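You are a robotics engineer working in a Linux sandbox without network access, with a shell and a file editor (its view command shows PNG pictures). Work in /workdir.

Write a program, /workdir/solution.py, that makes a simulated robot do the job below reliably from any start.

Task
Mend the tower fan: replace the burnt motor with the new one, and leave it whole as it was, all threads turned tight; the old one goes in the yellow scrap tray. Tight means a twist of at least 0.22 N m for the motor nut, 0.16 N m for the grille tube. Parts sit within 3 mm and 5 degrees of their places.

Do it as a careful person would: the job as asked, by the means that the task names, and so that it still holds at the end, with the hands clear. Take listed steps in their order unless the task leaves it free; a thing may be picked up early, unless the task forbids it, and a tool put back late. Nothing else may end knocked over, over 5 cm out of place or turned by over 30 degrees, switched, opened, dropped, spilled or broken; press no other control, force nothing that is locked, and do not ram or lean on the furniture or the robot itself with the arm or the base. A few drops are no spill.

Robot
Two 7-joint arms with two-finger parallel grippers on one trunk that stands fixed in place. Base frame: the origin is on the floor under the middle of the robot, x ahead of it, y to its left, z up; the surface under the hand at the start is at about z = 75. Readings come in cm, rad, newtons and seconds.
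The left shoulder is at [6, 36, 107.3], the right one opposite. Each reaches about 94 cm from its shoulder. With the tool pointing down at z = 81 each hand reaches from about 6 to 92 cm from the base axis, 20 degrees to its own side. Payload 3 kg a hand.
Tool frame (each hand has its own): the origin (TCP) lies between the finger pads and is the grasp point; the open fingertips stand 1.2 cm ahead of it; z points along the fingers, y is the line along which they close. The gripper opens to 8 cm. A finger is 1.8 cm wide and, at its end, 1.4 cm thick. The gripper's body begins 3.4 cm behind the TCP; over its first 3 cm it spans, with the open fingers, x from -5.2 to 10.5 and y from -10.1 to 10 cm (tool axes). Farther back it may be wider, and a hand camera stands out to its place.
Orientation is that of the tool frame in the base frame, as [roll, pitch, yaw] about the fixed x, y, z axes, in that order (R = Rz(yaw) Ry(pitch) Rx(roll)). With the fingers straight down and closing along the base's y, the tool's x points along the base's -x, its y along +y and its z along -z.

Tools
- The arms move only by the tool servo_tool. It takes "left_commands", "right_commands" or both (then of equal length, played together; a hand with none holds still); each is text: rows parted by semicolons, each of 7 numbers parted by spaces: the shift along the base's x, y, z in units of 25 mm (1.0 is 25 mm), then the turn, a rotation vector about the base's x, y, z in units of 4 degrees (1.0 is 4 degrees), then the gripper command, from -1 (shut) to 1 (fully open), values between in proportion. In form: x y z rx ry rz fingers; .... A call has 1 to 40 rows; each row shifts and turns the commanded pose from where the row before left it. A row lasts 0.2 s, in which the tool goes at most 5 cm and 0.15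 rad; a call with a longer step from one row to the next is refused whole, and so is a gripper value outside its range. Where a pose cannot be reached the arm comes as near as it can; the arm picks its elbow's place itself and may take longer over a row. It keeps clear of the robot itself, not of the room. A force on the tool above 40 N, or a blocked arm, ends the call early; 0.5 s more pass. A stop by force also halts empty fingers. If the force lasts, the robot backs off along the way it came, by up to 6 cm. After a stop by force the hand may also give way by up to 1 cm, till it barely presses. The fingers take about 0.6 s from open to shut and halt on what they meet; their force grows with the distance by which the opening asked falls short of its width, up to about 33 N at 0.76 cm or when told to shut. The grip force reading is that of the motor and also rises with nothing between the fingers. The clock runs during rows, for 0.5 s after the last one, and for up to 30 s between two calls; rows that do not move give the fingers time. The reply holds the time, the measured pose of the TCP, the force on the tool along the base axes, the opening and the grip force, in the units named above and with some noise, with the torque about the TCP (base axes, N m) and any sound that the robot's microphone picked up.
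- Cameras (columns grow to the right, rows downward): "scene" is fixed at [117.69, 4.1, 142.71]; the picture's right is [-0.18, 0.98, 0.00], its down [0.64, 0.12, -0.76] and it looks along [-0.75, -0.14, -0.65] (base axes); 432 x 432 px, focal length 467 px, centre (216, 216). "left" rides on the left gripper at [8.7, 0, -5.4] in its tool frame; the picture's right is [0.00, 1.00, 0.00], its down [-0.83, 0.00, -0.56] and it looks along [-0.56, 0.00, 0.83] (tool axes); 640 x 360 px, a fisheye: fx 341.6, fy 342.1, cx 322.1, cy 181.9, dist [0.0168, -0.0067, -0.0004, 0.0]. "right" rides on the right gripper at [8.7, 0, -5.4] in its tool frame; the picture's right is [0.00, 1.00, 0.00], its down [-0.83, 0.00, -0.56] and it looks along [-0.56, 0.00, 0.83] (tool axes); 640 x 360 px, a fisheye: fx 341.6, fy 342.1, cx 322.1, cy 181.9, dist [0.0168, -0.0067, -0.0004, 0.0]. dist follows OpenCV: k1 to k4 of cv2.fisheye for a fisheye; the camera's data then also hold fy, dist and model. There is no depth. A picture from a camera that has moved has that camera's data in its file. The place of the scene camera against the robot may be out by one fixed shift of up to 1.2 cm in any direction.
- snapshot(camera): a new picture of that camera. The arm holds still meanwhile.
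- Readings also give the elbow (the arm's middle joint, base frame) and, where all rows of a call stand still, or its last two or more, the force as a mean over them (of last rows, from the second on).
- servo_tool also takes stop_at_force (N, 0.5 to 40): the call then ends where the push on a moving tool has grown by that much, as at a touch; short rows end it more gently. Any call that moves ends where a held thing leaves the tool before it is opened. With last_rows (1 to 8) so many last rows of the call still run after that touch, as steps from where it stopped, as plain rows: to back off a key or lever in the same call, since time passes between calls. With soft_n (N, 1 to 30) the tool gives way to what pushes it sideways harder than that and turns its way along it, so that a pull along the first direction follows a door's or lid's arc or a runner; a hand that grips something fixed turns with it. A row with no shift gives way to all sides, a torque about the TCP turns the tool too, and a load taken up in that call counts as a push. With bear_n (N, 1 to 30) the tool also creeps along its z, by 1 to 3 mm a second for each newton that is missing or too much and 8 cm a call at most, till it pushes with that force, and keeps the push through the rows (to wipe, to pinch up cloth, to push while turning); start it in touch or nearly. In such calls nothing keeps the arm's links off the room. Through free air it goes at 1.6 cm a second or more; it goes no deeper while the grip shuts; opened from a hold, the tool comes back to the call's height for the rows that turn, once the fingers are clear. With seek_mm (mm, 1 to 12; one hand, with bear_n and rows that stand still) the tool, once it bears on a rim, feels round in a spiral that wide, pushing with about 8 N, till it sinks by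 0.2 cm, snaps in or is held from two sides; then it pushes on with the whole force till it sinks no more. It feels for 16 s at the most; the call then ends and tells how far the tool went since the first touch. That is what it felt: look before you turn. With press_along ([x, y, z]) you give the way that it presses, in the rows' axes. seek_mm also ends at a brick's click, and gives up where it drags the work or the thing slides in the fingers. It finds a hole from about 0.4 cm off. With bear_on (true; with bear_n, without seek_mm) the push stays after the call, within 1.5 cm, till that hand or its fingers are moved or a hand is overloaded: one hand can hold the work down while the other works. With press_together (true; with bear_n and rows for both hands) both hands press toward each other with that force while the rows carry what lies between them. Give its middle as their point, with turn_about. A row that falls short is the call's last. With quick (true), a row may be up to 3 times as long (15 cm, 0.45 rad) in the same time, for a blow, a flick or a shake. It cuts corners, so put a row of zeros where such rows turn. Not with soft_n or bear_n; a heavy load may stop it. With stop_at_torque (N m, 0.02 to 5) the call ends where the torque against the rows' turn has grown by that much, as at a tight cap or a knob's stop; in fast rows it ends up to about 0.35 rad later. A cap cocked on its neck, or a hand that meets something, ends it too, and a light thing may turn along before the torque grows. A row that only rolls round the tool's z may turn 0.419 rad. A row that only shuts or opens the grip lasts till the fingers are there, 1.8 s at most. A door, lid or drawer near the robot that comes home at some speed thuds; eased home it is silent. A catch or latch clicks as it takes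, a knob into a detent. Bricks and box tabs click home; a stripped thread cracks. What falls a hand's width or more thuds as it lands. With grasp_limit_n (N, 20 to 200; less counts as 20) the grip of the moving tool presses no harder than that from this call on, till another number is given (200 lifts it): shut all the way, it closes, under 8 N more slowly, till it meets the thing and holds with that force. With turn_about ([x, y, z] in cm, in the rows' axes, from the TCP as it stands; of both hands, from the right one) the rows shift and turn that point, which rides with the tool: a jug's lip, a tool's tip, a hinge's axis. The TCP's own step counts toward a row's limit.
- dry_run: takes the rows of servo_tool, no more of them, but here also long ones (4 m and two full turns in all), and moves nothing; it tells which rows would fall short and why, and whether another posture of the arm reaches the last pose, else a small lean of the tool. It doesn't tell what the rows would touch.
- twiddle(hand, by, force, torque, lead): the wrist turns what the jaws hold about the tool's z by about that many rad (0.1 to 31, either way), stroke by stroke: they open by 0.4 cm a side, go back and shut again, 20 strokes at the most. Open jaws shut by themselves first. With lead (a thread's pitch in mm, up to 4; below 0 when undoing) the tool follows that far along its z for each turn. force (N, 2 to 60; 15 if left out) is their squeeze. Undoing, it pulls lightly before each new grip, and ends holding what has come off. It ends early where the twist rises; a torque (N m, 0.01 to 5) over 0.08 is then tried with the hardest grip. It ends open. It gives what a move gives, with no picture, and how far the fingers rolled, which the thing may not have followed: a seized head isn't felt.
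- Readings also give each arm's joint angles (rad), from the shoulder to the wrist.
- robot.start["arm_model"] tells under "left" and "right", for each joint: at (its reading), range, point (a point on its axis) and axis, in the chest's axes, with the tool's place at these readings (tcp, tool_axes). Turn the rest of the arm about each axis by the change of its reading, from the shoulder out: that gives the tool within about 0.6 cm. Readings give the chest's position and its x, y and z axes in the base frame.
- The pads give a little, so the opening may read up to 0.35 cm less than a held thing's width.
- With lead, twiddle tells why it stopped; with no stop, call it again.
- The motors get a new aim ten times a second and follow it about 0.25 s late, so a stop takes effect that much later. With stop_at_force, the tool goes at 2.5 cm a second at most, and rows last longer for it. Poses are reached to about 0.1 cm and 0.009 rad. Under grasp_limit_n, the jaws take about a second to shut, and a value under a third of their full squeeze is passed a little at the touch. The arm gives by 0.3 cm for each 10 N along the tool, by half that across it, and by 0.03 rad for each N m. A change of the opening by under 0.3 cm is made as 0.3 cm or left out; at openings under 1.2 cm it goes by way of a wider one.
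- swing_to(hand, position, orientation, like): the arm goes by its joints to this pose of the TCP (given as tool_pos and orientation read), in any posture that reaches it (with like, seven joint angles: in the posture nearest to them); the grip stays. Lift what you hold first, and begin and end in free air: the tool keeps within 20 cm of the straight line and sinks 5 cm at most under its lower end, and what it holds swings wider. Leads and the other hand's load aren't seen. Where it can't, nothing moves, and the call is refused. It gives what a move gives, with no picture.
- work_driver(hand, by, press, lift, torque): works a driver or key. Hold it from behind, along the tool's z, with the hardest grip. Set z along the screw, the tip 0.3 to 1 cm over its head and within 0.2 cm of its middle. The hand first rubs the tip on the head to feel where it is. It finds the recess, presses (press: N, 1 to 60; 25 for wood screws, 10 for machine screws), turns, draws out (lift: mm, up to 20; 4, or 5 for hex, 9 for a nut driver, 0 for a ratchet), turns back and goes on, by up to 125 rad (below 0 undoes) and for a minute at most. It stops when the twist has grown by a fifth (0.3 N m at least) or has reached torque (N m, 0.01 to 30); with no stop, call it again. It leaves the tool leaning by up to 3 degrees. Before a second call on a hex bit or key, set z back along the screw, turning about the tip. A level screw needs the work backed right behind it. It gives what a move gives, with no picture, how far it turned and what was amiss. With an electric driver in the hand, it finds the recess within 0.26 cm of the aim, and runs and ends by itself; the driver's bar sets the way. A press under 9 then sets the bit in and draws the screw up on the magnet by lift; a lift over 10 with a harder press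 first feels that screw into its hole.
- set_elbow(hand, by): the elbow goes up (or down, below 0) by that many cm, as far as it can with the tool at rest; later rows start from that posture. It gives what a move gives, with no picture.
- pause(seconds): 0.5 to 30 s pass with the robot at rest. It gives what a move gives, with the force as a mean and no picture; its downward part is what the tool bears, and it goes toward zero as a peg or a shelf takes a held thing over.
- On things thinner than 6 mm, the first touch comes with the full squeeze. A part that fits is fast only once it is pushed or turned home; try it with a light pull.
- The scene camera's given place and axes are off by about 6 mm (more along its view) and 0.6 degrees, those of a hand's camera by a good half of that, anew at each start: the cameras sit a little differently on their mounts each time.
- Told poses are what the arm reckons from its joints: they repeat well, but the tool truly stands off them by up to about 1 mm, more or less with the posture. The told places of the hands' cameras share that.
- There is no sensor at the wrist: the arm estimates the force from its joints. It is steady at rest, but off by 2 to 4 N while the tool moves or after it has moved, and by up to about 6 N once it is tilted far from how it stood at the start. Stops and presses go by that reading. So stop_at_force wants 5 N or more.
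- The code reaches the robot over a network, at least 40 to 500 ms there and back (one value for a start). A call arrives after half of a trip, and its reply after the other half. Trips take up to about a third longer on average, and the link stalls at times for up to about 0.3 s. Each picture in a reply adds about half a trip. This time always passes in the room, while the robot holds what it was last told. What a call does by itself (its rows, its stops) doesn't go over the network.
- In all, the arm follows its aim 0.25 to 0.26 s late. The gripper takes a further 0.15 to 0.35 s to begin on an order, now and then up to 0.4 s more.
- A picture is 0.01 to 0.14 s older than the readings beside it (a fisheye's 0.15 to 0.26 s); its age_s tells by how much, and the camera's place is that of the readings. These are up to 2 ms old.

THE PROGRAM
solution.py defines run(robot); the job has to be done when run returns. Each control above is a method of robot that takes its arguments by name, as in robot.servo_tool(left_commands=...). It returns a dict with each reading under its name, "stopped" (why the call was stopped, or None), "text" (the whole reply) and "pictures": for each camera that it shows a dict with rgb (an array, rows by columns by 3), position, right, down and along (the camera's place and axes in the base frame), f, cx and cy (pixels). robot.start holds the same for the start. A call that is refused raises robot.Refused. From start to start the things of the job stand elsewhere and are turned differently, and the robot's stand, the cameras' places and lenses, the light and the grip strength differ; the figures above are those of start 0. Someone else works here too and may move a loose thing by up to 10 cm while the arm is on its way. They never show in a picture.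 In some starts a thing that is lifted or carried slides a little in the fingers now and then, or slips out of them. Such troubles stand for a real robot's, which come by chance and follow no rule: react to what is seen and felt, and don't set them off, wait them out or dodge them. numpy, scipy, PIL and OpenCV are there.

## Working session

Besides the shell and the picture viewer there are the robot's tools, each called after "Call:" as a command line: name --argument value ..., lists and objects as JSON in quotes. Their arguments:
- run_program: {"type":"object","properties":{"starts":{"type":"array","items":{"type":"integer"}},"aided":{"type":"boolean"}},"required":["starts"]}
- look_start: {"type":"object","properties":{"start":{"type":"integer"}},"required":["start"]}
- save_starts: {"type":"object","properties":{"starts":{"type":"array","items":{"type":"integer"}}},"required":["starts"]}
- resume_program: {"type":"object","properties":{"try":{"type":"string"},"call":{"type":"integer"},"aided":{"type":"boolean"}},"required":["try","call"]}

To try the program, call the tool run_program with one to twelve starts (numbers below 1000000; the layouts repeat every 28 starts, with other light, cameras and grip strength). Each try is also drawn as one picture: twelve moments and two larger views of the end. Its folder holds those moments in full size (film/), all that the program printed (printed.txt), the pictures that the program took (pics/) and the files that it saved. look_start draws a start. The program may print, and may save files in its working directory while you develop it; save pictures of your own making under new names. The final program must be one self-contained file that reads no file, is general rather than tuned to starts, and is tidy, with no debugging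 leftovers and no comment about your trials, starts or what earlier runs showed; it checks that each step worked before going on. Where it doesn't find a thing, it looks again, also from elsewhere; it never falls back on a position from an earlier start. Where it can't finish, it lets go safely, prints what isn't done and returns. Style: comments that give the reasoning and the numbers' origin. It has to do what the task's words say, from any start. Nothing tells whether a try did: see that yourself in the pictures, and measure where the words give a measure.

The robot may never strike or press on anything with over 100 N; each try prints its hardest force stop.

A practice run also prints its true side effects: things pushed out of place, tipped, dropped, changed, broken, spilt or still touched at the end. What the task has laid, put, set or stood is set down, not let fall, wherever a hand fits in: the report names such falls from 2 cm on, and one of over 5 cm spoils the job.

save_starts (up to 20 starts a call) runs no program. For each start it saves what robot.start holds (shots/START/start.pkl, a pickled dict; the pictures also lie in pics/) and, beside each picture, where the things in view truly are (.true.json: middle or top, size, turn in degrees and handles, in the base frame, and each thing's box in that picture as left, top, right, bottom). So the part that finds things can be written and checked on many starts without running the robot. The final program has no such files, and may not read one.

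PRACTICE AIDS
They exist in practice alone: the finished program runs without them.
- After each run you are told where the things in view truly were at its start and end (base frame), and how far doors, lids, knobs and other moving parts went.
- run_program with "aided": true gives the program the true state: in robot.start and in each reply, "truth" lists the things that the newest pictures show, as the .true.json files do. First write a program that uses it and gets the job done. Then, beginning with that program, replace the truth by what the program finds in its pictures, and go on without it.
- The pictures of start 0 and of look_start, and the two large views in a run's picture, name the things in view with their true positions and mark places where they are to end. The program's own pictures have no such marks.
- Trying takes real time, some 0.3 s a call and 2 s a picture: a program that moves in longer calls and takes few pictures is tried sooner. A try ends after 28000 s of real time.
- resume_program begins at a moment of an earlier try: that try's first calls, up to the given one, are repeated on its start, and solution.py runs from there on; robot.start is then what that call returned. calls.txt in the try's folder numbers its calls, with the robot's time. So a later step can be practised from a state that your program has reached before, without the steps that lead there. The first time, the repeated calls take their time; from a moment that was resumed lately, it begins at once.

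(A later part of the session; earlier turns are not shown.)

```bash
cd /workdir && cat src/00_head.py src/10_parts.py src/30_arm.py
```

```text
"""Mend the tower fan.

From the bottom up the fan is: base, motor, sleeve, motor nut (threaded), blower drum and grille
tube (threaded).  The bearing plate and the top cap stay on the tube.  One hand takes the parts
off and stands them on the table, swaps the motors and builds the fan up again.  The base is
loose, so the hand presses it on the table while it turns a thread.

Everything is found with the hand cameras and looked at again just before it is touched, after
it is lifted and after it is let go.  Lengths are in cm, angles in degrees, forces in N.
"""
import re
from dataclasses import dataclass, field, replace
from functools import cached_property

import cv2
import numpy as np
from scipy.spatial.transform import Rotation

TABLE = 75.0                                # height of the table top, from the robot's description
UP = np.array([0.0, 0.0, 1.0])


class Unfinished(Exception):
    """The job cannot be taken any further."""


def unit(v):
    v = np.asarray(v, float)
    return v / np.linalg.norm(v, axis=-1, keepdims=True)


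def apart(a, b):
    """The level distance between points."""
    return np.linalg.norm(np.asarray(a)[..., :2] - np.asarray(b)[..., :2], axis=-1)


def frame_about(axis):
    """A rotation whose third column is the given axis."""
    x = unit(np.cross([0, 1, 0] if abs(axis[1]) < 0.9 else [1, 0, 0], axis))
    return np.column_stack([x, np.cross(axis, x), axis])


def ring_points(radius, height, angles):
    return np.stack(np.broadcast_arrays(radius * np.cos(angles), radius * np.sin(angles), height), -1)


def circle(count):
    return np.linspace(0, 2 * np.pi, count, endpoint=False)


def grid(*axes):
    return np.stack(np.meshgrid(*axes, indexing="ij"), -1).reshape(-1, len(axes)).astype(float)


def disc_points(centre, radius, step):
    """A level grid of points round a centre."""
    offsets = step * np.arange(-int(radius / step), int(radius / step) + 1)
    points = grid(offsets, offsets, [0])
    return centre + points[np.linalg.norm(points, axis=1) <= radius]


# ---------------------------------------------------------------- the parts

@dataclass(eq=False)
class Part:
    """A turned part.  Heights count along its axis from its underside."""
    name: str
    bodies: list                                    # convex pieces with a clear outline: (radius, height) rings
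    cores: list = field(default_factory=list)       # pieces without one: (radius, from, to)
    wall_marks: list = field(default_factory=list)  # rings where the side shows an edge
    lid_marks: list = field(default_factory=list)   # rings where an upper face does
    bands: list = field(default_factory=list)       # colours of the side: (colour, radius, from, to)
    lids: list = field(default_factory=list)        # colours of upper faces: (colour, radius, height)
    slots: tuple = (0, 0)                           # heights between which slots confuse its outline
    grip: float = 0.0                               # height of the TCP on the part for carrying it
    turning_grip: float = 0.0                       # and for turning it
    width: float = 0.0                              # what the gripper reads when it holds the part
    seat: float = 0.0                               # height of its underside in the fan, over the table
    pitch: float = 0.0                              # of its thread
    turns: float = 0.0                              # from tight to free

    @cached_property
    def cylinders(self):
        return [(max(r for r, _ in body), body[0][1], body[-1][1]) for body in self.bodies] + self.cores

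    @property
    def radius(self):
        return max(radius for radius, _, _ in self.cylinders)

    @property
    def height(self):
        return max(top for _, _, top in self.cylinders)

    @cached_property
    def patches(self):
        """Sample points of each coloured face: colour, points and outward normals."""
        found = []
        for colour, radius, low, high in self.bands:
            points = np.vstack([ring_points(radius, z, circle(12)) for z in (low, high)])
            found.append((colour, points, unit(points * [1, 1, 0])))
        for colour, radius, height in self.lids:
            found.append((colour, ring_points(radius, height, circle(12)), np.tile(UP, (12, 1))))
        return found


# The profiles are measured on pictures of the parts, to about 0.05 cm.
BASE = Part("base", [[(5.19, 0.6), (5.18, 2.0), (4.95, 2.4)]], cores=[(3.3, 2.4, 3.2), (1.75, 2.4, 4.0)],
            lid_marks=[(2.9, 3.21)], bands=[("cream", 5.2, 1.0, 1.8)], lids=[("cream", 4.6, 2.6)])
SHAFT = [(0.37, 3.5), (0.37, 4.7)]
# The new motor's can mirrors the table and shows no outline below its green band.
NEW_MOTOR = Part("new motor", [[(1.21, 1.6), (1.21, 2.93)], SHAFT], cores=[(1.2, 0.0, 1.6)], lid_marks=[(1.21, 2.93)],
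                 bands=[("green", 1.2, 1.85, 2.3), ("brass", 0.37, 3.9, 4.4)], lids=[("steel", 0.9, 2.93)],
                 grip=2.9, width=2.37, seat=2.6)
OLD_MOTOR = Part("burnt motor", [[(1.21, 0.0), (1.21, 2.93)], SHAFT], wall_marks=[(1.21, 1.6), (1.21, 2.55)],
                 bands=[("burnt", 1.2, 0.3, 1.2), ("red", 1.2, 1.85, 2.3)], lids=[("burnt", 0.9, 2.93)],
                 grip=2.9, width=2.37, seat=2.6)
SLEEVE = Part("motor sleeve", [[(1.65, 0.0), (1.65, 1.56)]], lid_marks=[(1.65, 1.56), (0.46, 1.56)],
              bands=[("orange", 1.65, 0.3, 1.2)], lids=[("orange", 1.35, 1.56)], grip=1.65, width=3.26, seat=4.3)
NUT = Part("motor nut", [[(2.21, 0.0), (2.21, 3.17)]], lid_marks=[(2.21, 3.17), (0.45, 3.17)],
           bands=[("grey", 2.2, 0.5, 2.6)], lids=[("grey", 1.8, 3.17)],
           grip=2.5, turning_grip=2.5, width=4.37, seat=3.0, pitch=0.2, turns=3.0)
DRUM = Part("blower drum", [[(2.03, 0.0), (2.03, 8.6)]], cores=[(0.3, 8.6, 10.3)], lid_marks=[(2.03, 8.6)],
            bands=[("blue", 2.0, 0.6, 3.5), ("blue", 2.0, 5.5, 8.0)], lids=[("blue", 1.6, 8.6)],
            grip=7.6, width=4.0, seat=6.4)
# The cap would spin on the tube, so the turning grip is as deep as the palm allows: the pads reach the
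# tube.  Pads across the cap's rim can prise it off, though, so the tube is carried by the cap alone.
TUBE = Part("grille tube", [[(2.81, 0.0), (2.87, 12.33), (2.87, 15.05), (2.65, 15.3)]], wall_marks=[(2.87, 12.33)],
            bands=[("cream", 2.8, 0.9, 2.0), ("cream", 2.8, 11.7, 12.0), ("dark", 2.87, 12.8, 14.6)],
            lids=[("dark", 2.2, 15.3)], slots=(3.0, 11.4),
            grip=13.8, turning_grip=12.25, width=5.66, seat=2.6, pitch=0.3, turns=2.5)

# Colours as logarithms of red/green, blue/green and brightness, each less the table's value: that
# takes out the light and the camera's cast.  Middle and spread are measured on pictures.
COLOURS = {
    "table": ((0.02, -0.01, 0.0), (0.055, 0.04, 1.5)),
    "floor": ((0.06, -0.27, 0.0), (0.05, 0.04, 1.5)),
    "cream": ((0.29, -0.27, 0.3), (0.05, 0.045, 0.9)),
    "dark": ((0.20, -0.11, -0.5), (0.07, 0.05, 0.5)),
    "grey": ((0.17, -0.18, 0.0), (0.05, 0.04, 0.9)),
    "steel": ((0.22, -0.17, 0.3), (0.08, 0.08, 0.7)),
    "blue": ((-0.28, 0.38, -0.5), (0.22, 0.18, 1.5)),
    "green": ((-0.65, -0.55, -0.7), (0.45, 0.3, 1.2)),
    "brass": ((0.38, -1.10, -0.6), (0.17, 0.55, 1.0)),
    "burnt": ((0.66, -0.95, -1.6), (0.22, 0.65, 0.6)),
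    "red": ((1.05, -0.8, -1.0), (0.3, 0.7, 0.9)),
    "orange": ((0.83, -0.97, -0.2), (0.17, 0.4, 1.0)),
    "yellow": ((0.50, -1.45, 0.0), (0.13, 0.5, 1.0)),
}

TRAY_HALF = np.array([7.5, 5.5])            # the tray's half length and half width
TRAY_HEIGHT, TRAY_WALL, TRAY_FLOOR = 3.5, 0.6, 0.4


@dataclass
class Pose:
    """Where a part is: the middle of its underside, and its axis."""
    foot: np.ndarray
    axis: np.ndarray = field(default_factory=UP.copy)

    @cached_property
    def frame(self):
        return frame_about(self.axis)

    @property
    def tilt(self):
        return np.degrees(np.arccos(np.clip(self.axis[2], -1, 1)))

    def at(self, height):
        return self.foot + height * self.axis

    def place(self, local):
        return self.foot + local @ self.frame.T

    def local(self, points):
        return (points - self.foot) @ self.frame

    def nudged(self, change, axes, pivot):
        """The pose after a shift (change[:3]) and a turn about the pivot (change[3:]) along these axes."""
        spin = Rotation.from_rotvec(axes @ change[3:], degrees=True).as_matrix()
        return Pose(pivot + spin @ (self.foot - pivot) + axes @ change[:3], spin @ self.axis)


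# ---------------------------------------------------------------- the arms

DOWN = np.diag([-1.0, 1.0, -1.0])           # the tool's axes with the fingers straight down
# From the arm model: the wrist joint lies this far back from the TCP and this far off the tool's
# axis.  It gets 71.9 cm from the shoulder at the most, and is kept just short of that.
WRIST_BACK, WRIST_OFF, STRETCH = 20.7, 8.8, 71.2
# The last joint turns 164 degrees either way from a middle that lies 45 degrees to one side.
ROLL_MIDDLE, ROLL_SPAN = {"left": -45, "right": 45}, 140
GIVE = 0.065                                # a press takes the aim so many cm under the tool for each N (measured)
ROW_SHIFT, ROW_TURN = 2.5, 4.0              # the units of servo_tool's rows


class Mishap(Exception):
    """A step went otherwise than planned; it is begun again from a new look."""


@dataclass
class Tool:
    """A pose of the tool.  Its closing direction stays level; a lean over 0 raises the camera's side."""
    pos: np.ndarray
    yaw: float
    lean: float = 0.0

    @cached_property
    def rot(self):
        yaw, lean = Rotation.from_rotvec([[0, 0, self.yaw], [0, self.lean, 0]], degrees=True).as_matrix()
        return yaw @ DOWN @ lean

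    def at_height(self, z):
        return Tool(np.append(self.pos[:2], z), self.yaw, self.lean)

    def raised(self, dz):
        return self.at_height(self.pos[2] + dz)

    def toward(self, other, share):
        return Tool(*(a + share * (b - a) for a, b in
                      [(self.pos, other.pos), (self.yaw, other.yaw), (self.lean, other.lean)]))


def tool_for(hold, foot, yaw):
    """The tool pose at which a part, held at this pose in the tool frame, stands upright on this foot."""
    lean = np.degrees(np.arctan2(hold.axis[0], -hold.axis[2]))
    return Tool(foot - Tool(foot, yaw, lean).rot @ hold.foot, yaw, lean)


class Arm:
    """One arm with its gripper and its camera."""

    def __init__(self, robot, side):
        self.robot, self.side, self.reply = robot, side, robot.start
        self.shoulder = robot.start["chest position"] + np.array(robot.start["arm_model"][side]["point"][0])
        self.asked_opening = min(self.opening, 8.0)
        self.white = table_colour(robot.start["pictures"][side]["rgb"])
        self.mount_error, self.calibrated = np.zeros(6), False
        self.sag = 0.0                              # how far a press has left its aim under the tool
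        self.sounds = []                            # a pop is the cap coming off, a snap is its going home

    def reading(self, name):
        return np.array(self.reply[f"{self.side}_{name}"], float)

    @property
    def pos(self):
        return self.reading("tool_pos")

    @property
    def rot(self):
        return Rotation.from_euler("xyz", self.reading("orientation")).as_matrix()

    @property
    def opening(self):
        return float(self.reading("grip_width"))

    @property
    def tool(self):
        rot = self.rot
        return self.unwound(Tool(self.pos, *np.degrees(np.arctan2([-rot[0, 1], rot[2, 0]], [rot[1, 1], -rot[2, 2]]))))

    def outward(self, pos):
        return unit((pos - self.shoulder) * [1, 1, 0])

    def heading(self, pos):
        way = self.outward(pos)
        return np.degrees(np.arctan2(way[1], way[0]))

    def middle_yaw(self, pos):
        return self.heading(pos) + ROLL_MIDDLE[self.side]

    def unwound(self, tool):
        """The same pose, with its yaw counted the way the wrist gets there."""
        middle = self.middle_yaw(tool.pos)
        return Tool(tool.pos, middle + (tool.yaw - middle + 180) % 360 - 180, tool.lean)

    def wrist(self, tool):
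        along, outward = tool.rot[:, 2], self.outward(tool.pos)
        return tool.pos - WRIST_BACK * along - WRIST_OFF * unit(outward - (outward @ along) * along)

    def spare_reach(self, tool):
        return STRETCH - np.linalg.norm(self.wrist(tool) - self.shoulder)

    def drawn_in(self, tool):
        """The pose, brought nearer to the shoulder if it is out of reach."""
        while self.spare_reach(tool) < 0:
            tool = Tool(tool.pos - 0.5 * self.outward(tool.pos), tool.yaw, tool.lean)
        return tool

    def view(self, reply):
        return View(reply["pictures"][self.side], self.opening, self.white, self.mount_error)

    def play(self, steps, rests, **options):
        """Run rows of a shift and a rotation vector each; tells whether something stopped them."""
        if steps and self.sag and "bear_n" not in options:
            steps, self.sag = [np.append(self.sag * UP, np.zeros(3))] + steps, 0.0
        rows = [np.append(step[:3] / ROW_SHIFT, step[3:] / ROW_TURN) for step in steps] + [np.zeros(6)] * rests
        texts = [" ".join(f"{v:.5f}" for v in [*row, self.asked_opening / 4 - 1]) for row in rows]
        for first in range(0, len(texts), 40):
            self.reply = self.robot.servo_tool(**{f"{self.side}_commands": ";".join(texts[first:first + 40])}, **options)
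            if "bear_n" in options:
                self.sag = GIVE * options["bear_n"]
            self.sounds += re.findall(r"\b(?:pop|snap)\b", self.reply["text"])
            if self.reply["stopped"]:
                if "left the tool" in self.reply["stopped"]:
                    raise Mishap("it slipped out of the fingers")
                return True
        return False

    def go(self, *stops, step=3.5):
        """Through free air from pose to pose, easing in and out of each."""
        here, rot, steps = self.tool, self.rot, []
        for stop in map(self.unwound, stops):
            swing = np.hypot(stop.yaw - here.yaw, stop.lean - here.lean)
            count = int(max(np.linalg.norm(stop.pos - here.pos) / step, swing / 7.5) * 1.3) + 1
            pace = np.minimum(1, 0.4 * np.minimum(np.arange(count) + 1, count - np.arange(count)))
            pos = here.pos
            for share in np.cumsum(pace) / pace.sum():
                tool = here.toward(stop, share)
                steps.append(np.append(tool.pos - pos, Rotation.from_matrix(tool.rot @ rot.T).as_rotvec(degrees=True)))
                pos, rot = tool.pos, tool.rot
            here = stop
        if self.play(steps, 2):
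            raise Mishap("the arm was stopped: " + self.reply["stopped"])

    def shift(self, by, step=0.5, **options):
        count = int(np.linalg.norm(by) / step) + 1
        return self.play([np.append(by, [0, 0, 0]) / count] * count, 1, **options)

    def lower_to(self, z, step=0.5, force=8):
        """Go straight down; tells whether the tool met something."""
        return self.shift((z - self.pos[2]) * UP, step, stop_at_force=force)

    def spin(self, angle, step, rests=0, **options):
        count = int(abs(angle) / step) + 1
        return self.play([np.append([0, 0, 0], angle * UP) / count] * count, rests, **options)

    def set_opening(self, opening):
        self.asked_opening = min(opening, 8.0)
        self.play([], 1)
```

```bash
cd /workdir && cat src/40_room.py src/50_look.py
```

```text
# ---------------------------------------------------------------- the room

def hand_body():
    """Balls (centre in the tool frame, radius) that fill the hand behind its fingers.

    The spans are those of the robot's description; the camera and the box across from it are narrow.
    """
    points = np.vstack([grid(np.linspace(-2.6, 2.6, 5), np.linspace(-10.1, 10.1, 17), [-3.4, -6, -9]),
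                        grid([-5.2, -3.9], np.linspace(-3, 3, 5), [-3.4, -6.5, -10]),
                        grid(np.linspace(3.9, 10.5, 6), np.linspace(-2, 2, 4), [-3.4, -8])])
    return np.vstack([np.column_stack([points, np.zeros(len(points))]), grid([0], [0], [-12, -16, -20], [5.5])])


HAND_BODY = hand_body()
PLAY = 1.8                                  # the fingers open this much wider than the part
MAP_CORNER, MAP_SIZE = np.array([10, -80]), (120, 161)      # 1 cm cells over all that the arms reach


def arm_balls(arm, tool, opening):
    """Centres and radii of the balls that fill the fingers, the hand and the wrist."""
    fingers = np.vstack([finger_points(opening, side) for side in (-1, 1)])
    centres = tool.pos + np.vstack([fingers, HAND_BODY[:, :3]]) @ tool.rot.T
    forearm = arm.wrist(tool) + np.outer([0, 8, 16], unit(0.4 * UP - arm.outward(tool.pos)))
    return np.vstack([centres, forearm]), np.concatenate([np.zeros(len(fingers)), HAND_BODY[:, 3], [7, 6, 6]])


def box_distance(beyond):
    """Signed distance to a box, from how far a point lies beyond its faces on each axis."""
    return np.linalg.norm(np.maximum(beyond, 0), axis=-1) + np.minimum(beyond.max(-1), 0)


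def part_distance(part, pose, points):
    local = pose.local(points)
    out, z = np.hypot(local[:, 0], local[:, 1]), local[:, 2]
    # Pins count as 1 cm in radius, lest they pass between the points that stand for the hand.
    return np.min([box_distance(np.column_stack([out - max(radius, 1.0), np.maximum(low - z, z - high)]))
                   for radius, low, high in part.cylinders], axis=0)


@dataclass
class Tray:
    centre: np.ndarray                              # on the table
    axes: np.ndarray                                # columns: long way, short way, up

    def place(self, local):
        return self.centre + local @ self.axes.T

    def beyond_rim(self, points):
        return box_distance(np.abs((points - self.centre) @ self.axes)[..., :2] - TRAY_HALF)

    def wall_distance(self, points):
        """Distance to its walls, which count as thicker than they are for the same reason as pins."""
        aside = np.abs(self.beyond_rim(points) + TRAY_WALL / 2) - TRAY_WALL
        return box_distance(np.column_stack([aside, points[:, 2] - TABLE - TRAY_HEIGHT]))

    def is_gone(self, view, others):
        """Whether the picture shows a good part of the place of its rim, and the rim is not there."""
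        rim = grid(np.linspace(-1, 1, 9), np.linspace(-1, 1, 7))
        rim = rim[np.abs(rim).max(1) == 1] * (TRAY_HALF - 0.7)
        rim = self.place(np.column_stack([rim, np.full(len(rim), TRAY_HEIGHT - 0.3)]))
        seen = in_sight(view, rim, others)
        return seen.sum() > 10 and view.sample("yellow", rim)[0][seen].mean() < 0.75


def search_tray(view):
    """The tray, if the picture shows enough of it: its footprint is yellow at its foot and at its rim."""
    step = 0.5
    cells = grid(*(c + np.arange(0, n, step) for c, n in zip(MAP_CORNER, MAP_SIZE)), [TABLE])
    yellow = np.ones(len(cells), bool)
    for height in (0.3, TRAY_HEIGHT):
        likeness, shown = view.sample("yellow", cells + height * UP)
        yellow &= shown & (likeness > 0.4)
    mask = yellow.reshape(int(MAP_SIZE[0] / step), -1).astype(np.uint8)
    mask = cv2.morphologyEx(cv2.morphologyEx(mask, cv2.MORPH_OPEN, np.ones((2, 2))), cv2.MORPH_DILATE, np.ones((9, 9)))
    labels = cv2.connectedComponents(mask)[1].ravel()
    yellow &= labels > 0
    if yellow.sum() * step ** 2 < 60:               # about a third of its footprint
        return None
    yellow &= labels == np.bincount(labels[yellow]).argmax()
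    centre, size, angle = cv2.minAreaRect(cells[yellow, :2].astype(np.float32))
    if np.abs(np.sort(size)[::-1] - 2 * TRAY_HALF).max() > 1.5:
        return None
    angle += 90 * (size[0] < size[1])
    return Tray(np.append(centre, TABLE), Rotation.from_euler("z", angle, degrees=True).as_matrix())


class Room:
    """What is known of the table and of the things on it."""

    def __init__(self):
        self.loose = {}                             # the poses of the parts that stand by themselves
        self.stack = [OLD_MOTOR, SLEEVE, NUT, DRUM, TUBE]       # the parts on the base, from the bottom up
        self.tray = None
        self.cells = grid(*(c + np.arange(n) for c, n in zip(MAP_CORNER, MAP_SIZE)), [TABLE])
        self.table = np.zeros(len(self.cells), bool)            # where the table top has been seen
        self.air = self.table.copy()                            # where it or the floor has: no wall, no leaflet
        self.margins, self.barred = {}, []

    def pose(self, part):
        return Pose(self.loose[BASE].foot + part.seat * UP) if part in self.stack else self.loose[part]

    def place_of(self, part):
        if part in self.stack:
            return "fan"
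        return "tray" if self.tray and self.tray.beyond_rim(self.loose[part].foot) < 0 else "table"

    def remove(self, part):
        self.loose.pop(part, None)
        self.stack = [other for other in self.stack if other is not part]

    def put(self, part, pose=None):
        """Note that the part is at this pose, or else on top of the fan."""
        self.remove(part)
        if pose is None:
            self.stack.append(part)
        else:
            self.loose[part] = pose

    def fits_on_top(self, part):
        """Whether the part is the one that belongs on top of what is on the base now."""
        order = {OLD_MOTOR: 0, NEW_MOTOR: 0, SLEEVE: 1, NUT: 2, DRUM: 3, TUBE: 4}
        return BASE in self.loose and order.get(part) == sum(other is not part for other in self.stack)

    def top(self, *without):
        """The height of the fan's highest point."""
        return TABLE + max([BASE.height] + [p.seat + p.height for p in self.stack if p not in without])

    def bar(self, spot):
        """Note that something unknown is at this spot."""
        self.barred.append(spot)

    def things(self, *without):
        parts = list(self.loose) + (self.stack if BASE in self.loose and BASE not in without else [])
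        return {part: self.pose(part) for part in parts if part not in without}

    def shape(self, part):
        """The base counts with all that is on it."""
        if part is not BASE:
            return part
        extra = [(radius, p.seat + low, p.seat + high) for p in self.stack for radius, low, high in p.cylinders]
        return replace(BASE, cores=BASE.cores + extra)

    def take_in(self, view):
        """Extend the map by a picture; the place under a known thing is table too."""
        near = apart(self.cells, view.eye) < 2.0 * (view.eye[2] - TABLE)
        for colour, layer in (("table", self.table), ("floor", self.air)):
            likeness, shown = view.sample(colour, self.cells)
            layer |= near & shown & (likeness > 0.7)
        for part, pose in self.loose.items():
            self.table |= apart(self.cells, pose.foot) < part.radius + 2
        if self.tray:
            self.table |= self.tray.beyond_rim(self.cells) < 2
        self.air |= self.table
        self.margins = {}

    def margin(self, layer, points):
        """How far the points lie inside the "table" or the "air" part of the map; below 0 outside."""
        if layer not in self.margins:
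            mask = cv2.medianBlur(getattr(self, layer).reshape(MAP_SIZE).astype(np.uint8), 5)
            mask = cv2.morphologyEx(mask, cv2.MORPH_CLOSE, np.ones((5, 5)))
            inside, outside = (cv2.distanceTransform(m, cv2.DIST_L2, 5) for m in (mask, 1 - mask))
            self.margins[layer] = inside - outside
        index = np.clip(np.round(points[..., :2] - MAP_CORNER).astype(int), 0, np.subtract(MAP_SIZE, 1))
        return self.margins[layer][index[..., 0], index[..., 1]]

    def gaps(self, centres, radii, *without):
        """The least distance of these balls from each thing."""
        distances = [part_distance(part, pose, centres) for part, pose in self.things(*without).items()]
        distances += [self.tray.wall_distance(centres)] if self.tray else []
        return np.array([(d - radii).min() for d in distances] + [np.inf])

    def elbow_room(self, points):
        """How far the points keep from the leaflet and the walls.  The leaflet leans back, so height helps."""
        return (self.margin("air", points) + 0.2 * (points[:, 2] - TABLE)).min()

    def crowding(self, arm, tool, part):
        """How cramped the hand is round the part: 0 in the open, infinite if it is out of reach or hits."""
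        if arm.spare_reach(tool) < 0:
            return np.inf
        centres, radii = arm_balls(arm, tool, part.width + PLAY)
        gaps = self.gaps(centres, radii, part)
        if gaps.min() < 0.1 or (centres[:, 2] - radii).min() < TABLE - 0.3:
            return np.inf
        return (np.maximum(2.5 - np.append(gaps, self.elbow_room(centres[radii == 0])), 0) ** 2).sum()

    def spots(self, part, start):
        """Costs and places to stand the part, the best first: well on the table, out of the way, near the start."""
        cells = self.cells[(self.cells[:, :2] % 2 == 0).all(1)]
        cells = cells[self.margin("table", cells) > part.radius + 2]
        shortfalls = [0.7 * (8 - self.margin("table", cells)), 0.7 * (12 - self.margin("air", cells))]
        free = np.ones(len(cells), bool)
        for other, pose in self.loose.items():
            if other is not part:
                gap = part_distance(other, pose, cells + 1.5 * UP) - part.radius
                # The hand's body passes over low things, but needs room beside tall ones.
                shortfalls.append((9 if max(part.height, other.height) > 6 else 5) - gap)
                free &= gap > 2
        gap = self.tray.beyond_rim(cells) - part.radius
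        shortfalls.append((7 if part.height > 6 else 5) - gap)
        free &= gap > 2
        for spot in self.barred:
            free &= apart(cells, spot) > part.radius + 6
        costs = (np.maximum(shortfalls, 0) ** 2).sum(0) + 0.1 * apart(cells, start)
        return sorted(zip(costs[free], cells[free]), key=lambda option: option[0])


# ---------------------------------------------------------------- looking

IN_FAN = (0.04, 0.04, 0.5, 0, 0, 0)         # slack of a part on the fan's axis
IN_HAND = (0.1, 0.03, 0.6, 0, 4, 0)         # and of one between the pads, in tool axes
CLEAR = 1.6                                 # what is carried keeps this far from other things
LOOKOUT = TABLE + 31                        # the height for looking around: over the leaflet, which is 26.5 high


class Bench:
    """The two arms, of which one at a time is out over the table, and what they have seen."""

    def __init__(self, robot):
        self.robot, self.room = robot, Room()
        self.arms = [Arm(robot, side) for side in ("left", "right")]
        self.arm = None                             # the arm that is out
        self.held = self.hold = None                # the part in its fingers, and its pose in the tool frame

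    def nearer_arm(self, point):
        return min(self.arms, key=lambda arm: apart(arm.shoulder, point))

    def use(self, arm):
        """Draw the other arm back toward its shoulder, out of this one's way."""
        if arm is not self.arm:
            self.arm = next(other for other in self.arms if other is not arm)
            self.withdraw()
            self.arm = arm

    def withdraw(self):
        rest = self.arm.shoulder * [1, 0.83, 1] + [36, 0, 7]
        self.travel(Tool(rest, self.arm.heading(rest)))

    def held_pose(self, tool):
        return Pose(tool.pos + tool.rot @ self.hold.foot, tool.rot @ self.hold.axis)

    def way_is_clear(self, start, end):
        """Whether the hand and what it holds pass all things, and the leaflet, on the straight way."""
        count = int(max(apart(start.pos, end.pos) / 1.5, abs(start.yaw - end.yaw) / 8, abs(start.lean - end.lean) / 8))
        inside = []
        for share in np.linspace(0, 1, count + 2):
            tool = start.toward(end, share)
            centres, radii = arm_balls(self.arm, tool, self.arm.opening)
            if self.held:
                rings = [ring_points(r * self.held.radius, z * self.held.height, circle(14))
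                         for r, z in [(0, 0), (0.5, 0), (1, 0), (1, 0.33), (1, 0.67), (1, 1)]]
                centres = np.vstack([centres, self.held_pose(tool).place(np.vstack(rings))])
                radii = np.append(radii, np.zeros(len(centres) - len(radii)))
            if min(self.room.gaps(centres, radii).min(), centres[:, 2].min() - TABLE) < CLEAR - 0.2:
                return False
            inside.append(self.room.elbow_room(centres[radii == 0]))
        return min(inside) > min(inside[0], inside[-1], 0) - 1.5

    def cruise_height(self, goal):
        """The lowest height at which the way to the goal is clear."""
        here, goal = self.arm.tool, self.arm.unwound(goal)
        height = max(here.pos[2], goal.pos[2])
        while height < LOOKOUT and not self.way_is_clear(here.at_height(height), goal.at_height(height)):
            height += 1
        return height

    def travel(self, goal):
        """Up, across and down to the goal."""
        arm, height = self.arm, self.cruise_height(goal)
        corners = [arm.drawn_in(end.at_height(max(min(height, LOOKOUT + 1), end.pos[2]))) for end in (arm.tool, goal)]
        arm.go(*[corner for corner, end in zip(corners, (arm.tool, goal)) if corner.pos[2] > end.pos[2] + 0.2], goal,
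               step=2.5 if self.held else 4)

    def hiding(self, *without):
        """The things that may hide a part from the camera."""
        things = self.room.things(*without)
        if self.held and self.held not in without:
            things[self.held] = self.held_pose(self.arm.tool)
        return things

    def look(self):
        """A new picture; what it shows of the table and of things that were moved is taken in."""
        view, room = self.arm.view(self.robot.snapshot(camera=self.arm.side)), self.room
        if room.tray is None or room.tray.is_gone(view, self.hiding()):
            room.tray = search_tray(view) or room.tray
        for part, pose in list(room.loose.items()):
            if (room.place_of(part) == "table" and pose.tilt < 10 and view.shows(pose.at(part.height / 2))
                    and colour_score(view, room.shape(part), pose.foot[None], UP, self.hiding(part), "table")[0] < 0.2):
                self.pick_out(view, part, pose.foot, 12)
        room.take_in(view)
        return view

    def pick_out(self, view, part, around, radius):
        """Search a picture for a part that stands on the table; tells whether it is there."""
        others = self.hiding(part)
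        seen = search_upright(view, self.room.shape(part), np.append(around[:2], TABLE), radius, others)
        if not seen or seen.score < 0.45 or any(apart(seen.pose.foot, pose.foot) < 0.7 * other.radius
                                                for other, pose in others.items() if pose.foot[2] < TABLE + 1):
            return False
        self.room.put(part, seen.pose)
        return True

    def sight_in_fan(self, view, part):
        """The part on the fan's axis, at its seat or somewhat over it; None if it is not there."""
        room = self.room
        seat = room.loose[BASE].foot + part.seat * UP
        return best_sighting(measure(view, part, Pose(seat + lift * UP), self.hiding(part), IN_FAN, miss=0.25)
                             for lift in (0, 0.5, 1.0, 1.5))

    def sight(self, view, part):
        """Measure the part near where it is thought to be; its pose, or None if it is not there."""
        room = self.room
        if part in room.stack:
            seen = self.sight(view, BASE) and self.sight_in_fan(view, part)
            return seen and seen.pose
        ground = "yellow" if room.place_of(part) == "tray" else "table"
        seen = search_upright(view, room.shape(part), room.loose[part].foot, 1.5, self.hiding(part), ground)
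        if seen:
            room.loose[part] = seen.pose
        return seen and seen.pose

    def lookouts(self, around):
        """Pictures of this place from several sides, and then of the table round it."""
        ring = around + ring_points(22, 0, circle(6))
        for point in [around, *ring[self.room.margin("table", ring) > 5]]:
            for back, roll in [(10, 0), (4, 90), (4, -90)][:3 if point is around else 1]:
                pos = np.append(point[:2], LOOKOUT) - back * self.arm.outward(point)
                self.travel(self.arm.drawn_in(Tool(pos, self.arm.heading(point) + roll)))
                yield self.look()

    def find(self, part, around):
        """Search for a part that is not where it was thought to be."""
        room = self.room
        for view in self.lookouts(around):
            if part is not BASE and BASE in room.loose and not self.sight(view, BASE):
                self.pick_out(view, BASE, room.loose[BASE].foot, 15)
            if room.fits_on_top(part) and self.sight_in_fan(view, part):
                return room.put(part)
            if self.pick_out(view, part, around, 45):
                return None
            seen = room.tray and search_upright(view, part, room.tray.centre + TRAY_FLOOR * UP, 7,
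                                                self.hiding(part), "yellow")
            if seen:
                return room.put(part, seen.pose)
        raise Unfinished(f"the {part.name} is nowhere to be seen")

    def confirm(self, part):
        """Look at the part from here and give its pose; if it is not there, find it and begin again."""
        view, room = self.look(), self.room
        pose = self.sight(view, part)
        if pose is None:
            missing = BASE if part in room.stack and not self.sight(view, BASE) else part
            self.find(missing, room.pose(missing).foot)
            raise Mishap(f"the {missing.name} was not where it was expected")
        return pose

    def find_tray(self, around):
        for view in self.lookouts(around):
            tray = search_tray(view)
            if tray:
                self.room.tray = tray
                return
        raise Unfinished("the scrap tray is nowhere to be seen")

    def calibrate(self, part):
        """Find how the camera sits on the hand, from pictures of one part taken from four sides."""
        arm, room = self.arm, self.room
        shape, views, feet = room.shape(part), [], []
        for roll, height in [(135, 15), (45, 7), (-45, 15), (-135, 7)]:
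            foot = room.loose[part].foot
            self.travel(arm.drawn_in(Tool(foot + (shape.height + height) * UP, arm.middle_yaw(foot) + roll)))
            views.append(self.look())
            if not self.pick_out(views[-1], part, room.loose[part].foot, 4):
                self.find(part, foot)
                raise Mishap(f"the {part.name} was not where it was expected")
            feet.append(room.loose[part].foot)
        # A shifted camera sees the part off its place by that shift, which turns with the hand.
        terms = np.vstack([np.hstack([np.eye(2), -view.tool_rot[:2, :2]]) for view in views])
        x, y, *shift = np.linalg.lstsq(terms, np.ravel([foot[:2] for foot in feet]), rcond=None)[0]
        error, foot, others = np.append(shift, np.zeros(4)), np.array([x, y, TABLE]), room.things(part)

        def scene(change):
            pose, items = Pose(foot + [*change[6:8], 0]), []
            for view in views:
                view.remount(error + change[:6])
                items.append((view, shape, pose, others))
                if part is BASE and TUBE in room.stack:
                    items.append((view, TUBE, Pose(pose.foot + [*change[8:], TUBE.seat]), {**others, BASE: pose}))
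            return items

        # The slack is the error that the robot's description gives for a camera's place and axes.
        change = fit_edges(scene, [0.3] * 3 + [0.3] * 3 + [0.5, 0.5, 0.05, 0.05], 9)
        if min(EdgeMatch(*item, 2).support for item in scene(change) if item[1] is shape) < 0.6:
            raise Mishap(f"the pictures of the {part.name} do not agree")
        arm.mount_error, arm.calibrated = error + change[:6], True
        room.loose[part] = Pose(foot + [*change[6:8], 0])

    def sight_held(self, view):
        """The held part's pose in the tool frame, or None if the picture does not show it."""
        part, tool = self.held, view.tool_pos
        expected = Pose(tool + view.tool_rot @ self.hold.foot, view.tool_rot @ self.hold.axis)

        def fit(slide, tilt):
            guess = Pose(expected.foot - slide * UP, expected.axis).nudged(np.array([0, 0, 0, 0, tilt, 0]), view.tool_rot, tool)
            return measure(view, part, guess, {}, IN_HAND, view.tool_rot, tool, miss=0.3)

        seen = fit(0, 0)
        if seen.score < 0.6:
            slides = np.arange(-0.5, part.height - part.grip + 1.3, 0.5)
            seen = best_sighting([seen] + [fit(slide, tilt) for slide in slides for tilt in (-12, 0, 12)])
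        return seen and Pose((seen.pose.foot - tool) @ view.tool_rot, seen.pose.axis @ view.tool_rot)
```

```bash
cd /workdir && cat src/20_view.py src/25_fit.py dev/wrap.py dev/vv.py dev/ed.py; cat build.sh
```

```text
# ---------------------------------------------------------------- pictures

# The hand camera's place and axes (right, down, along) in the tool frame, as its pictures tell them.
CAMERA_POS = np.array([8.66, 0, -5.41])
CAMERA_AXES = np.array([[0, 1, 0], [-0.8268, 0, -0.5625], [-0.5625, 0, 0.8268]])
# A finger's corners in the tool frame; y counts outward from the pad's face.
FINGER = np.array([(x, y, z) for x in (-0.9, 0, 0.9) for y, z in
                   [(0, 1.2), (1.4, 1.2), (0, -1.0), (1.55, -0.6), (2.5, -2.0), (1.6, -3.4), (3.4, -3.4)]])


def finger_points(opening, side, swell=0.0):
    points = FINGER + swell * np.sign(FINGER - [0, 1, -0.8])
    return (points + [0, opening / 2, 0]) * [1, side, 1]


def log_colours(rgb):
    logs = np.log(cv2.GaussianBlur(rgb.astype(np.float32), (0, 0), 1.0) + 3)
    return np.stack([logs[..., 0] - logs[..., 1], logs[..., 2] - logs[..., 1], logs.mean(-1)], -1)


def table_colour(rgb):
    """The colour of the table in a picture from high up, where it is the one large blue thing."""
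    colours = log_colours(rgb)
    blueness = colours[..., 1] - colours[..., 0]
    return np.median(colours[blueness > np.percentile(blueness, 85) - 0.15], axis=0)


class View:
    """A hand camera's picture, with the place of the camera and of the tool that carries it."""

    def __init__(self, pic, opening, white, mount_error):
        self.pic = pic
        self.height, self.width = pic["rgb"].shape[:2]
        self.told_axes = Rotation.from_matrix([pic["right"], pic["down"], pic["along"]]).as_matrix()
        self.tool_rot = self.told_axes.T @ CAMERA_AXES
        self.tool_pos = pic["position"] - self.tool_rot @ CAMERA_POS
        self.remount(mount_error)
        self.colours = log_colours(pic["rgb"]) - white
        self.likenesses = {}
        # Edges are measured on the square root of the brightness, so that dark parts count too.
        self.smooth = cv2.GaussianBlur(np.sqrt(pic["rgb"].astype(np.float32) + 4), (0, 0), 0.8)
        self.usable = np.zeros((self.height, self.width), np.uint8)
        self.usable[3:-3, 3:-3] = 1
        for side in (-1, 1):
            corners = self.project(self.tool_pos + finger_points(opening, side, 0.2) @ self.tool_rot.T)
            cv2.fillConvexPoly(self.usable, cv2.convexHull(corners.round().astype(np.int32)), 0)

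    def remount(self, error):
        """Allow for a camera that sits off its told place by a shift and a turn (tool axes)."""
        self.eye = self.pic["position"] + self.tool_rot @ error[:3]
        self.axes = self.told_axes @ Rotation.from_rotvec(self.tool_rot @ error[3:], degrees=True).as_matrix().T

    def project(self, points):
        """Pixels of points in the base frame (OpenCV's fisheye model)."""
        c = (points - self.eye) @ self.axes.T
        rho = np.hypot(c[..., 0], c[..., 1]) + 1e-9
        theta = np.minimum(np.arctan2(rho, c[..., 2]), 1.5)
        t2, k = theta * theta, self.pic["dist"]
        scale = theta * (1 + t2 * (k[0] + t2 * (k[1] + t2 * (k[2] + t2 * k[3])))) / rho
        return np.stack([self.pic["cx"] + self.pic["f"] * scale * c[..., 0],
                         self.pic["cy"] + self.pic["fy"] * scale * c[..., 1]], -1)

    def sample(self, colour, points):
        """How like the colour the picture is at these points (0 to 1), and whether it shows them."""
        if colour not in self.likenesses:
            middle, spread = np.float32(COLOURS[colour])
            self.likenesses[colour] = 1 / (1 + ((((self.colours - middle) / spread) ** 2).sum(-1) / 2.5) ** 3)
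        rows, columns = self.indices(points)
        return self.likenesses[colour][rows, columns], self.usable[rows, columns] > 0

    def shows(self, points):
        return self.usable[self.indices(points)] > 0

    def indices(self, points):
        """Rows and columns of points; what is out of the picture lands on its unusable border."""
        pixels = self.project(points) + 0.5
        return (np.clip(pixels[..., 1], 0, self.height - 1).astype(int),
                np.clip(pixels[..., 0], 0, self.width - 1).astype(int))

    def find_edges(self, pixels, normals, reach):
        """The clearest edge within reach pixels along each normal: its offset and strength."""
        steps = np.arange(-reach - 1, reach + 1.01, 0.5)
        at = (pixels[:, None] + steps[:, None] * normals[:, None]).astype(np.float32)
        along = np.float32(normals[:, None, ::-1] * [1, -1])
        colours = sum(cv2.remap(self.smooth, at + k * along, None, cv2.INTER_CUBIC,
                                borderMode=cv2.BORDER_REPLICATE) for k in (-1, 0, 1)) / 3
        slope = np.linalg.norm(colours[:, 2:] - colours[:, :-2], axis=2)
        before, mid, after, steps = slope[:, :-2], slope[:, 1:-1], slope[:, 2:], steps[2:-2]
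        peaks = np.where((mid >= before) & (mid >= after), mid, 0)
        best = np.argmax(peaks * np.exp(-0.5 * (steps / reach) ** 2), axis=1)
        b, m, a, strength = (x[np.arange(len(best)), best] for x in (before, mid, after, peaks))
        fraction = np.clip((a - b) / np.maximum(2 * (2 * m - a - b), 1e-6), -0.5, 0.5)
        return steps[best] + 0.5 * fraction, strength


# ---------------------------------------------------------------- parts in pictures

def hidden_by(cylinders, points, eye, margin):
    """Which points the eye cannot see for the cylinders (all in the part's own axes)."""
    way = eye - points
    a = (way[..., :2] ** 2).sum(-1) + 1e-9
    b = (way[..., :2] * points[..., :2]).sum(-1)
    rise = np.where(np.abs(way[..., 2]) < 1e-9, 1e-9, way[..., 2])
    hidden = np.zeros(a.shape, bool)
    for radius, low, high in cylinders:
        square = b * b - a * ((points[..., :2] ** 2).sum(-1) - (radius + margin) ** 2)
        root = np.sqrt(np.maximum(square, 0))
        t0, t1 = (low - margin - points[..., 2]) / rise, (high + margin - points[..., 2]) / rise
        enter = np.maximum(np.maximum((-b - root) / a, np.minimum(t0, t1)), 0)
        leave = np.minimum(np.minimum((-b + root) / a, np.maximum(t0, t1)), 1)
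        hidden |= (square > 0) & (enter < leave)
    return hidden


def in_sight(view, points, others):
    """Which points are in the picture and not behind one of the other parts."""
    seen = view.shows(points)
    for part, pose in others.items():
        seen &= ~hidden_by(part.cylinders, pose.local(points), pose.local(view.eye), 0.1)
    return seen


def outline(rings, eye, spacing):
    """Points along a convex body's outline as the eye sees it, and the outline's direction there."""
    points = np.vstack([ring_points(r, z, circle(96)) for r, z in rings])
    seen = (points - eye) @ frame_about(unit(unit(points - eye).mean(0)))
    flat = seen[:, :2] / np.maximum(seen[:, 2:], 0.1)
    order = cv2.convexHull(flat.astype(np.float32), returnPoints=False).ravel()
    order = np.append(order, order[0])
    run = np.append(0, np.cumsum(np.linalg.norm(np.diff(flat[order], axis=0), axis=1)))
    stops = np.arange(0, run[-1], spacing)
    here, ahead = (np.column_stack([np.interp(s, run, c) for c in points[order].T])
                   for s in (stops, (stops + 0.2 * spacing) % run[-1]))
    return here, unit(ahead - here + 1e-9)


def visible_edges(view, part, pose, others):
    """The part's edges that the picture should show: points and directions in its own axes."""
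    eye, cylinders = pose.local(view.eye), part.cylinders
    spacing = 4 / view.pic["f"]                     # one point every four pixels
    pieces = []
    for i, rings in enumerate(part.bodies):
        points, ways = outline(rings, eye, spacing)
        rest = [c for c in cylinders[:i] + cylinders[i + 1:] if c[2] > cylinders[i][1]]
        pieces.append((points, ways, ~hidden_by(rest, points, eye, 0.08)))
    for mark in part.wall_marks + part.lid_marks:
        angles = circle(int(2 * np.pi * mark[0] / (spacing * np.linalg.norm(eye - [0, 0, mark[1]]))) + 6)
        points = ring_points(*mark, angles)
        facing = ring_points(1, 0, angles) if mark in part.wall_marks else UP
        seen = ((unit(eye - points) * facing).sum(1) > 0.2) & ~hidden_by(cylinders, points + 0.12 * facing, eye, 0)
        pieces.append((points, ring_points(1, 0, angles + np.pi / 2), seen))
    points, ways, seen = (np.concatenate(p) for p in zip(*pieces))
    seen &= (points[:, 2] <= part.slots[0]) | (points[:, 2] >= part.slots[1])
    seen &= in_sight(view, pose.place(points), others)
    return points[seen], ways[seen]


class EdgeMatch:
    """The edges of a part at some pose, each paired with the clearest edge near it in the picture."""

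    def __init__(self, view, part, pose, others, reach):
        self.points, ways = visible_edges(view, part, pose, others)
        pixels = view.project(pose.place(self.points))
        along = unit(view.project(pose.place(self.points + 0.02 * ways)) - pixels + 1e-9)
        self.normals = along[:, ::-1] * [1, -1]
        offsets, strength = view.find_edges(pixels, self.normals, reach) if len(pixels) else np.zeros((2, 0))
        self.targets = pixels + offsets[:, None] * self.normals
        self.weights = np.clip((strength - 0.1) / 0.4, 0, 1)     # grain stays under 0.1, outlines pass 0.5
        self.support = (self.weights * (np.abs(offsets) < 1.3)).sum() / max(len(pixels), 20)

    def errors(self, view, pose):
        return self.weights * ((view.project(pose.place(self.points)) - self.targets) * self.normals).sum(1)


def fit_edges(scene, slack, reach):
    """The numbers x for which the parts of scene(x) lie best on the pictures' edges.

    scene(x) lists (view, part, pose, others); slack tells how far each number is likely to be from 0.
    """
    slack = np.asarray(slack, float)
    moves = np.diag(slack)[slack > 0]
    amounts = np.zeros(len(moves))
    for span in (reach, 0.7 * reach, 0.4 * reach, 3, 2):
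        span = max(round(span), 2)
        matches = [EdgeMatch(*item, span) for item in scene(amounts @ moves)]

        def errors(a):
            return np.concatenate([m.errors(item[0], item[2]) for m, item in zip(matches, scene(a @ moves))])

        now = errors(amounts)
        slopes = np.column_stack([(errors(amounts + step) - now) / 1e-3 for step in 1e-3 * np.eye(len(moves))])
        change = np.zeros(len(moves))
        for _ in range(6):
            # Far misses count less.  Neighbouring points err alike, so each counts as 2 px unsure.
            weights = 0.25 / (1 + ((now + slopes @ change) / max(0.7, span / 4)) ** 2)
            change = np.linalg.solve(slopes.T @ (slopes * weights[:, None]) + np.eye(len(moves)),
                                     -slopes.T @ (weights * now) - amounts)
        amounts += change
    return amounts @ moves


def colour_score(view, part, feet, axis, others, ground=None):
    """How well the picture's colours agree with the part standing at each of these feet (0 to 1)."""
    frame = frame_about(axis)
    eyes = ((view.eye - feet) @ frame)[:, None]
    total = weight = 0
    for colour, points, normals in part.patches:
        world = feet[:, None] + points @ frame.T
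        seen = ((unit(eyes - points) * normals).sum(-1) > 0.2) & in_sight(view, world, others)
        seen &= ~hidden_by(part.cylinders, points + 0.25 * normals, eyes, 0)
        count = seen.sum(1)
        share = np.minimum(count / 3, 1)
        total = total + share * (view.sample(colour, world)[0] * seen).sum(1) / np.maximum(count, 1)
        weight = weight + share
    score = total / np.maximum(weight, 0.5 * len(part.patches))
    if ground is None:
        return score
    # The ground must show all round the part: that tells it from the drawings on the leaflet.
    rim = np.vstack([ring_points(part.radius + 0.6, z, circle(12)) for z in (0, part.height)]) @ frame.T
    world = feet[:, None] + rim
    world[..., 2] = feet[:, None, 2] + min(rim[:, 2].min() + 0.6, 0)
    local = (world - feet[:, None]) @ frame
    seen = in_sight(view, world, others) & ~hidden_by(part.cylinders, local, eyes, 0.2)
    around = (view.sample(ground, world)[0] * seen).sum(1) / np.maximum(seen.sum(1), 6)
    return score * np.minimum(around / 0.7, 1)


@dataclass
class Sighting:
    pose: Pose
    edges: float                                    # the share of its edges that the picture shows
    colours: float

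    @property
    def score(self):
        return self.edges * self.colours

    @property
    def sure(self):
        return self.edges > 0.5 and self.colours > 0.4 and self.score > 0.33


ON_GROUND = (0.7, 0.7, 0, 0, 0, 0)                  # slack of a part that stands on a known height


def measure(view, part, guess, others, slack=ON_GROUND, axes=np.eye(3), pivot=None, miss=0.5):
    """Fit the part's edges, from a guess that misses by up to so many cm."""
    pivot = guess.foot if pivot is None else pivot
    reach = np.clip(miss * view.pic["f"] / np.linalg.norm(view.eye - guess.at(part.height / 2)), 4, 16)
    change = fit_edges(lambda x: [(view, part, guess.nudged(x, axes, pivot), others)], slack, reach)
    pose = guess.nudged(change, axes, pivot)
    return Sighting(pose, EdgeMatch(view, part, pose, others, 2).support,
                    colour_score(view, part, pose.foot[None], pose.axis, others)[0])


def best_sighting(sightings):
    """The best of the sure sightings, or None."""
    return max((s for s in sightings if s and s.sure), key=lambda s: s.score, default=None)


def search_upright(view, part, centre, radius, others, ground="table"):
    """Look for the part standing within the radius of the centre, on the centre's height."""
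    step = min(part.radius / 2.5, 1.0)
    feet = disc_points(centre, radius, step)
    feet = feet[view.shows(feet) | view.shows(feet + part.height * UP)]
    scores = colour_score(view, part, feet, UP, others, ground)
    sightings = []
    while len(sightings) < 3 and scores.max(initial=0) > 0.25:
        peak = feet[np.argmax(scores)]
        near = disc_points(peak, 2.5 * step, step / 3)
        fine = colour_score(view, part, near, UP, others, ground)
        guess = near[fine >= 0.93 * fine.max()].mean(0)
        sightings.append(measure(view, part, Pose(guess), others))
        scores[(apart(feet, peak) < part.radius + 1) | (scores < 0.7 * fine.max())] = 0
    return best_sighting(sightings)




# ================= development logging (not part of the final program)
import pickle as _pk, time as _tm, traceback as _tb
np.set_printoptions(precision=2, suppress=True, linewidth=220)
_N={'tower fan base':(BASE,2),'new motor':(NEW_MOTOR,2.4),'burnt motor':(OLD_MOTOR,2.4),'motor sleeve':(SLEEVE,.78),'motor nut':(NUT,1.6),'blower drum':(DRUM,5.15),'grille tube':(TUBE,6.6)}
_print=print; _LOG=open('log.txt','w'); _SPY=[None]
def print(*a):
    _print(*a,file=_LOG,flush=True); t=' '.join(map(str,a))
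    if not t.startswith(('   ','finding','taking','putting the b','fitting')): _print('[%s]'%(_SPY[0] and _SPY[0].n),t)
class _Spy:
    def __init__(s,r): s.r=r; s.start=r.start; s.Refused=r.Refused; s.truth={}; s.n=0; s.pics=0; s.note(r.start)
    def note(s,r):
        s.now={t['name']:t for t in r.get('truth') or []}; s.truth.update(s.now)
    def servo_tool(s,**k):
        t0=_tm.time(); r=s.r.servo_tool(**k); t0=_tm.time()-t0; s.n+=1; h='left' if 'left_commands' in k else 'right'
        rows=np.array([[float(v) for v in x.split()] for x in k[h+'_commands'].split(';')])
        R=Rotation.from_euler('xyz',r[h+'_orientation']).as_matrix()
        tail=[l.replace('the force on the tool changed by as much as was asked','FORCE').split('; the commanded')[0][:150]+(' heard'+l.split('heard')[1] if 'heard' in l[150:] else '') for l in r['text'].split('\n') if not l.startswith(('left_','right_','chest','time','stops so')) and 'joints allow' not in l]
        print('   #%d %.0fs(%.0f) %s n%d d%s t%.0f -> %s y%.1f l%.1f F%s T%s w%.2f'%(s.n,r['time'],t0,h[0],len(rows),rows[:,:3].sum(0)*2.5,rows[:,5].sum()*4,np.array(r[h+'_tool_pos']),np.degrees(np.arctan2(-R[0,1],R[1,1])),np.degrees(np.arcsin(R[2,0])),np.array(r[h+'_ft_force']),np.array(r[h+'_ft_torque']),r[h+'_grip_width']),*['%s=%s'%(a,b) for a,b in k.items() if 'comm' not in a],'|'.join(tail))
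        return r
    def snapshot(s,**k):
        r=s.r.snapshot(**k); s.n+=1; s.pics+=1; s.note(r); s.last=r; return r
    def __getattr__(s,n): return getattr(s.r,n)
def _err(spy,part,pose):
    for n,t in spy.now.items():
        if n in _N and _N[n][0].name==part.name: return 'err%s tilt%s yaw%s'%(pose.at(_N[n][1])-t['centre'],t.get('tilt'),t['yaw'])
    return ''
_look=Bench.look
def _l(self):
    before={p:q.foot for p,q in self.room.loose.items()}; tray=self.room.tray
    v=_look(self); spy=self.robot
    d=dict(pic={**v.pic,'rgb':cv2.imencode('.png',v.pic['rgb'])[1]},opening=self.arm.opening,white=self.arm.white,err=self.arm.mount_error,truth=list(spy.now.values()),held=self.held and (self.held.name,self.hold.foot,self.hold.axis),stack=[p.name for p in self.room.stack],loose={p.name:(q.foot,q.axis) for p,q in self.room.loose.items()})
    _pk.dump(d,open('v%03d.pkl'%spy.n,'wb')); print('   #%d look'%spy.n,*['NOTICED %s %s->%s'%(p.name,before[p],q.foot) for p,q in self.room.loose.items() if p in before and apart(before[p],q.foot)>1.5],'TRAY %s'%self.room.tray.centre if self.room.tray is not tray else ''); return v
Bench.look=_l
_bs=best_sighting; _lastS=[None]
def best_sighting(ss):
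    ss=[s for s in ss if s]; _lastS[0]=max(ss,key=lambda s:s.score,default=None); return _bs(ss)
_ms=measure; _lastM=[None]
def measure(*a,**k): _lastM[0]=_ms(*a,**k); return _lastM[0]
def _q(s): return 'e%.2f c%.2f'%(s.edges,s.colours) if s else 'nothing'
_sight=Bench.sight
def _s(self,view,part):
    p=_sight(self,view,part); print('      sight',part.name,p and p.foot,_q(_lastS[0]),_err(self.robot,part,p) if p else 'FAILED'); return p
Bench.sight=_s
_sh=Bench.sight_held
def _h(self,view):
    _lastS[0]=None; p=_sh(self,view); w=lambda h:Pose(view.tool_pos+view.tool_rot@h.foot,view.tool_rot@h.axis); g=self.held.grip
    print('      held',self.held.name,'change %s %.1fdeg'%(p.at(g)-self.hold.at(g),np.degrees(p.axis[0]-self.hold.axis[0])) if p else 'FAILED',_q(_lastS[0] or _lastM[0]),'fit',_err(self.robot,self.held,w(p)) if p else '','nominal',_err(self.robot,self.held,w(self.hold))); return p
Bench.sight_held=_h
_cal=Bench.calibrate
def _c(self,part):
    _cal(self,part); print('      calibrated',self.arm.side,self.arm.mount_error,_err(self.robot,part,self.room.loose[part]))
Bench.calibrate=_c
_run=run
def run(robot):
    t0=_tm.time(); spy=_SPY[0]=_Spy(robot)
    try: _run(spy)
    except Exception: print(_tb.format_exc())
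    print('REAL %.0f s, cpu %.0f s, calls %d, pics %d'%(_tm.time()-t0,_tm.process_time(),spy.n,spy.pics))
import sys,pickle; sys.path.insert(0,'dev')
from core import *
def load(run,n):
    d=pickle.load(open('%s/v%03d.pkl'%(run,n),'rb')); d['pic']=dict(d['pic']); d['pic']['rgb']=cv2.imdecode(d['pic']['rgb'],1)
    d['view']=View(d['pic'],d['opening'],d['white'],d['err']); return d
def sub(f,a,b):
    import glob
    f=glob.glob('/workdir/src/%s*.py'%f)[0] if len(f)==2 else f
    s=open(f).read(); assert s.count(a)==1,(f,s.count(a),a); open(f,'w').write(s.replace(a,b))
#!/bin/bash
# build.sh [dev]
cd /workdir; cat src/*.py > solution.py; [ "$1" = dev ] && cat dev/wrap.py >> solution.py; python3 -m py_compile solution.py; python3 -m pyflakes solution.py 2>/dev/null; rm -rf __pycache__; wc -l solution.py
```

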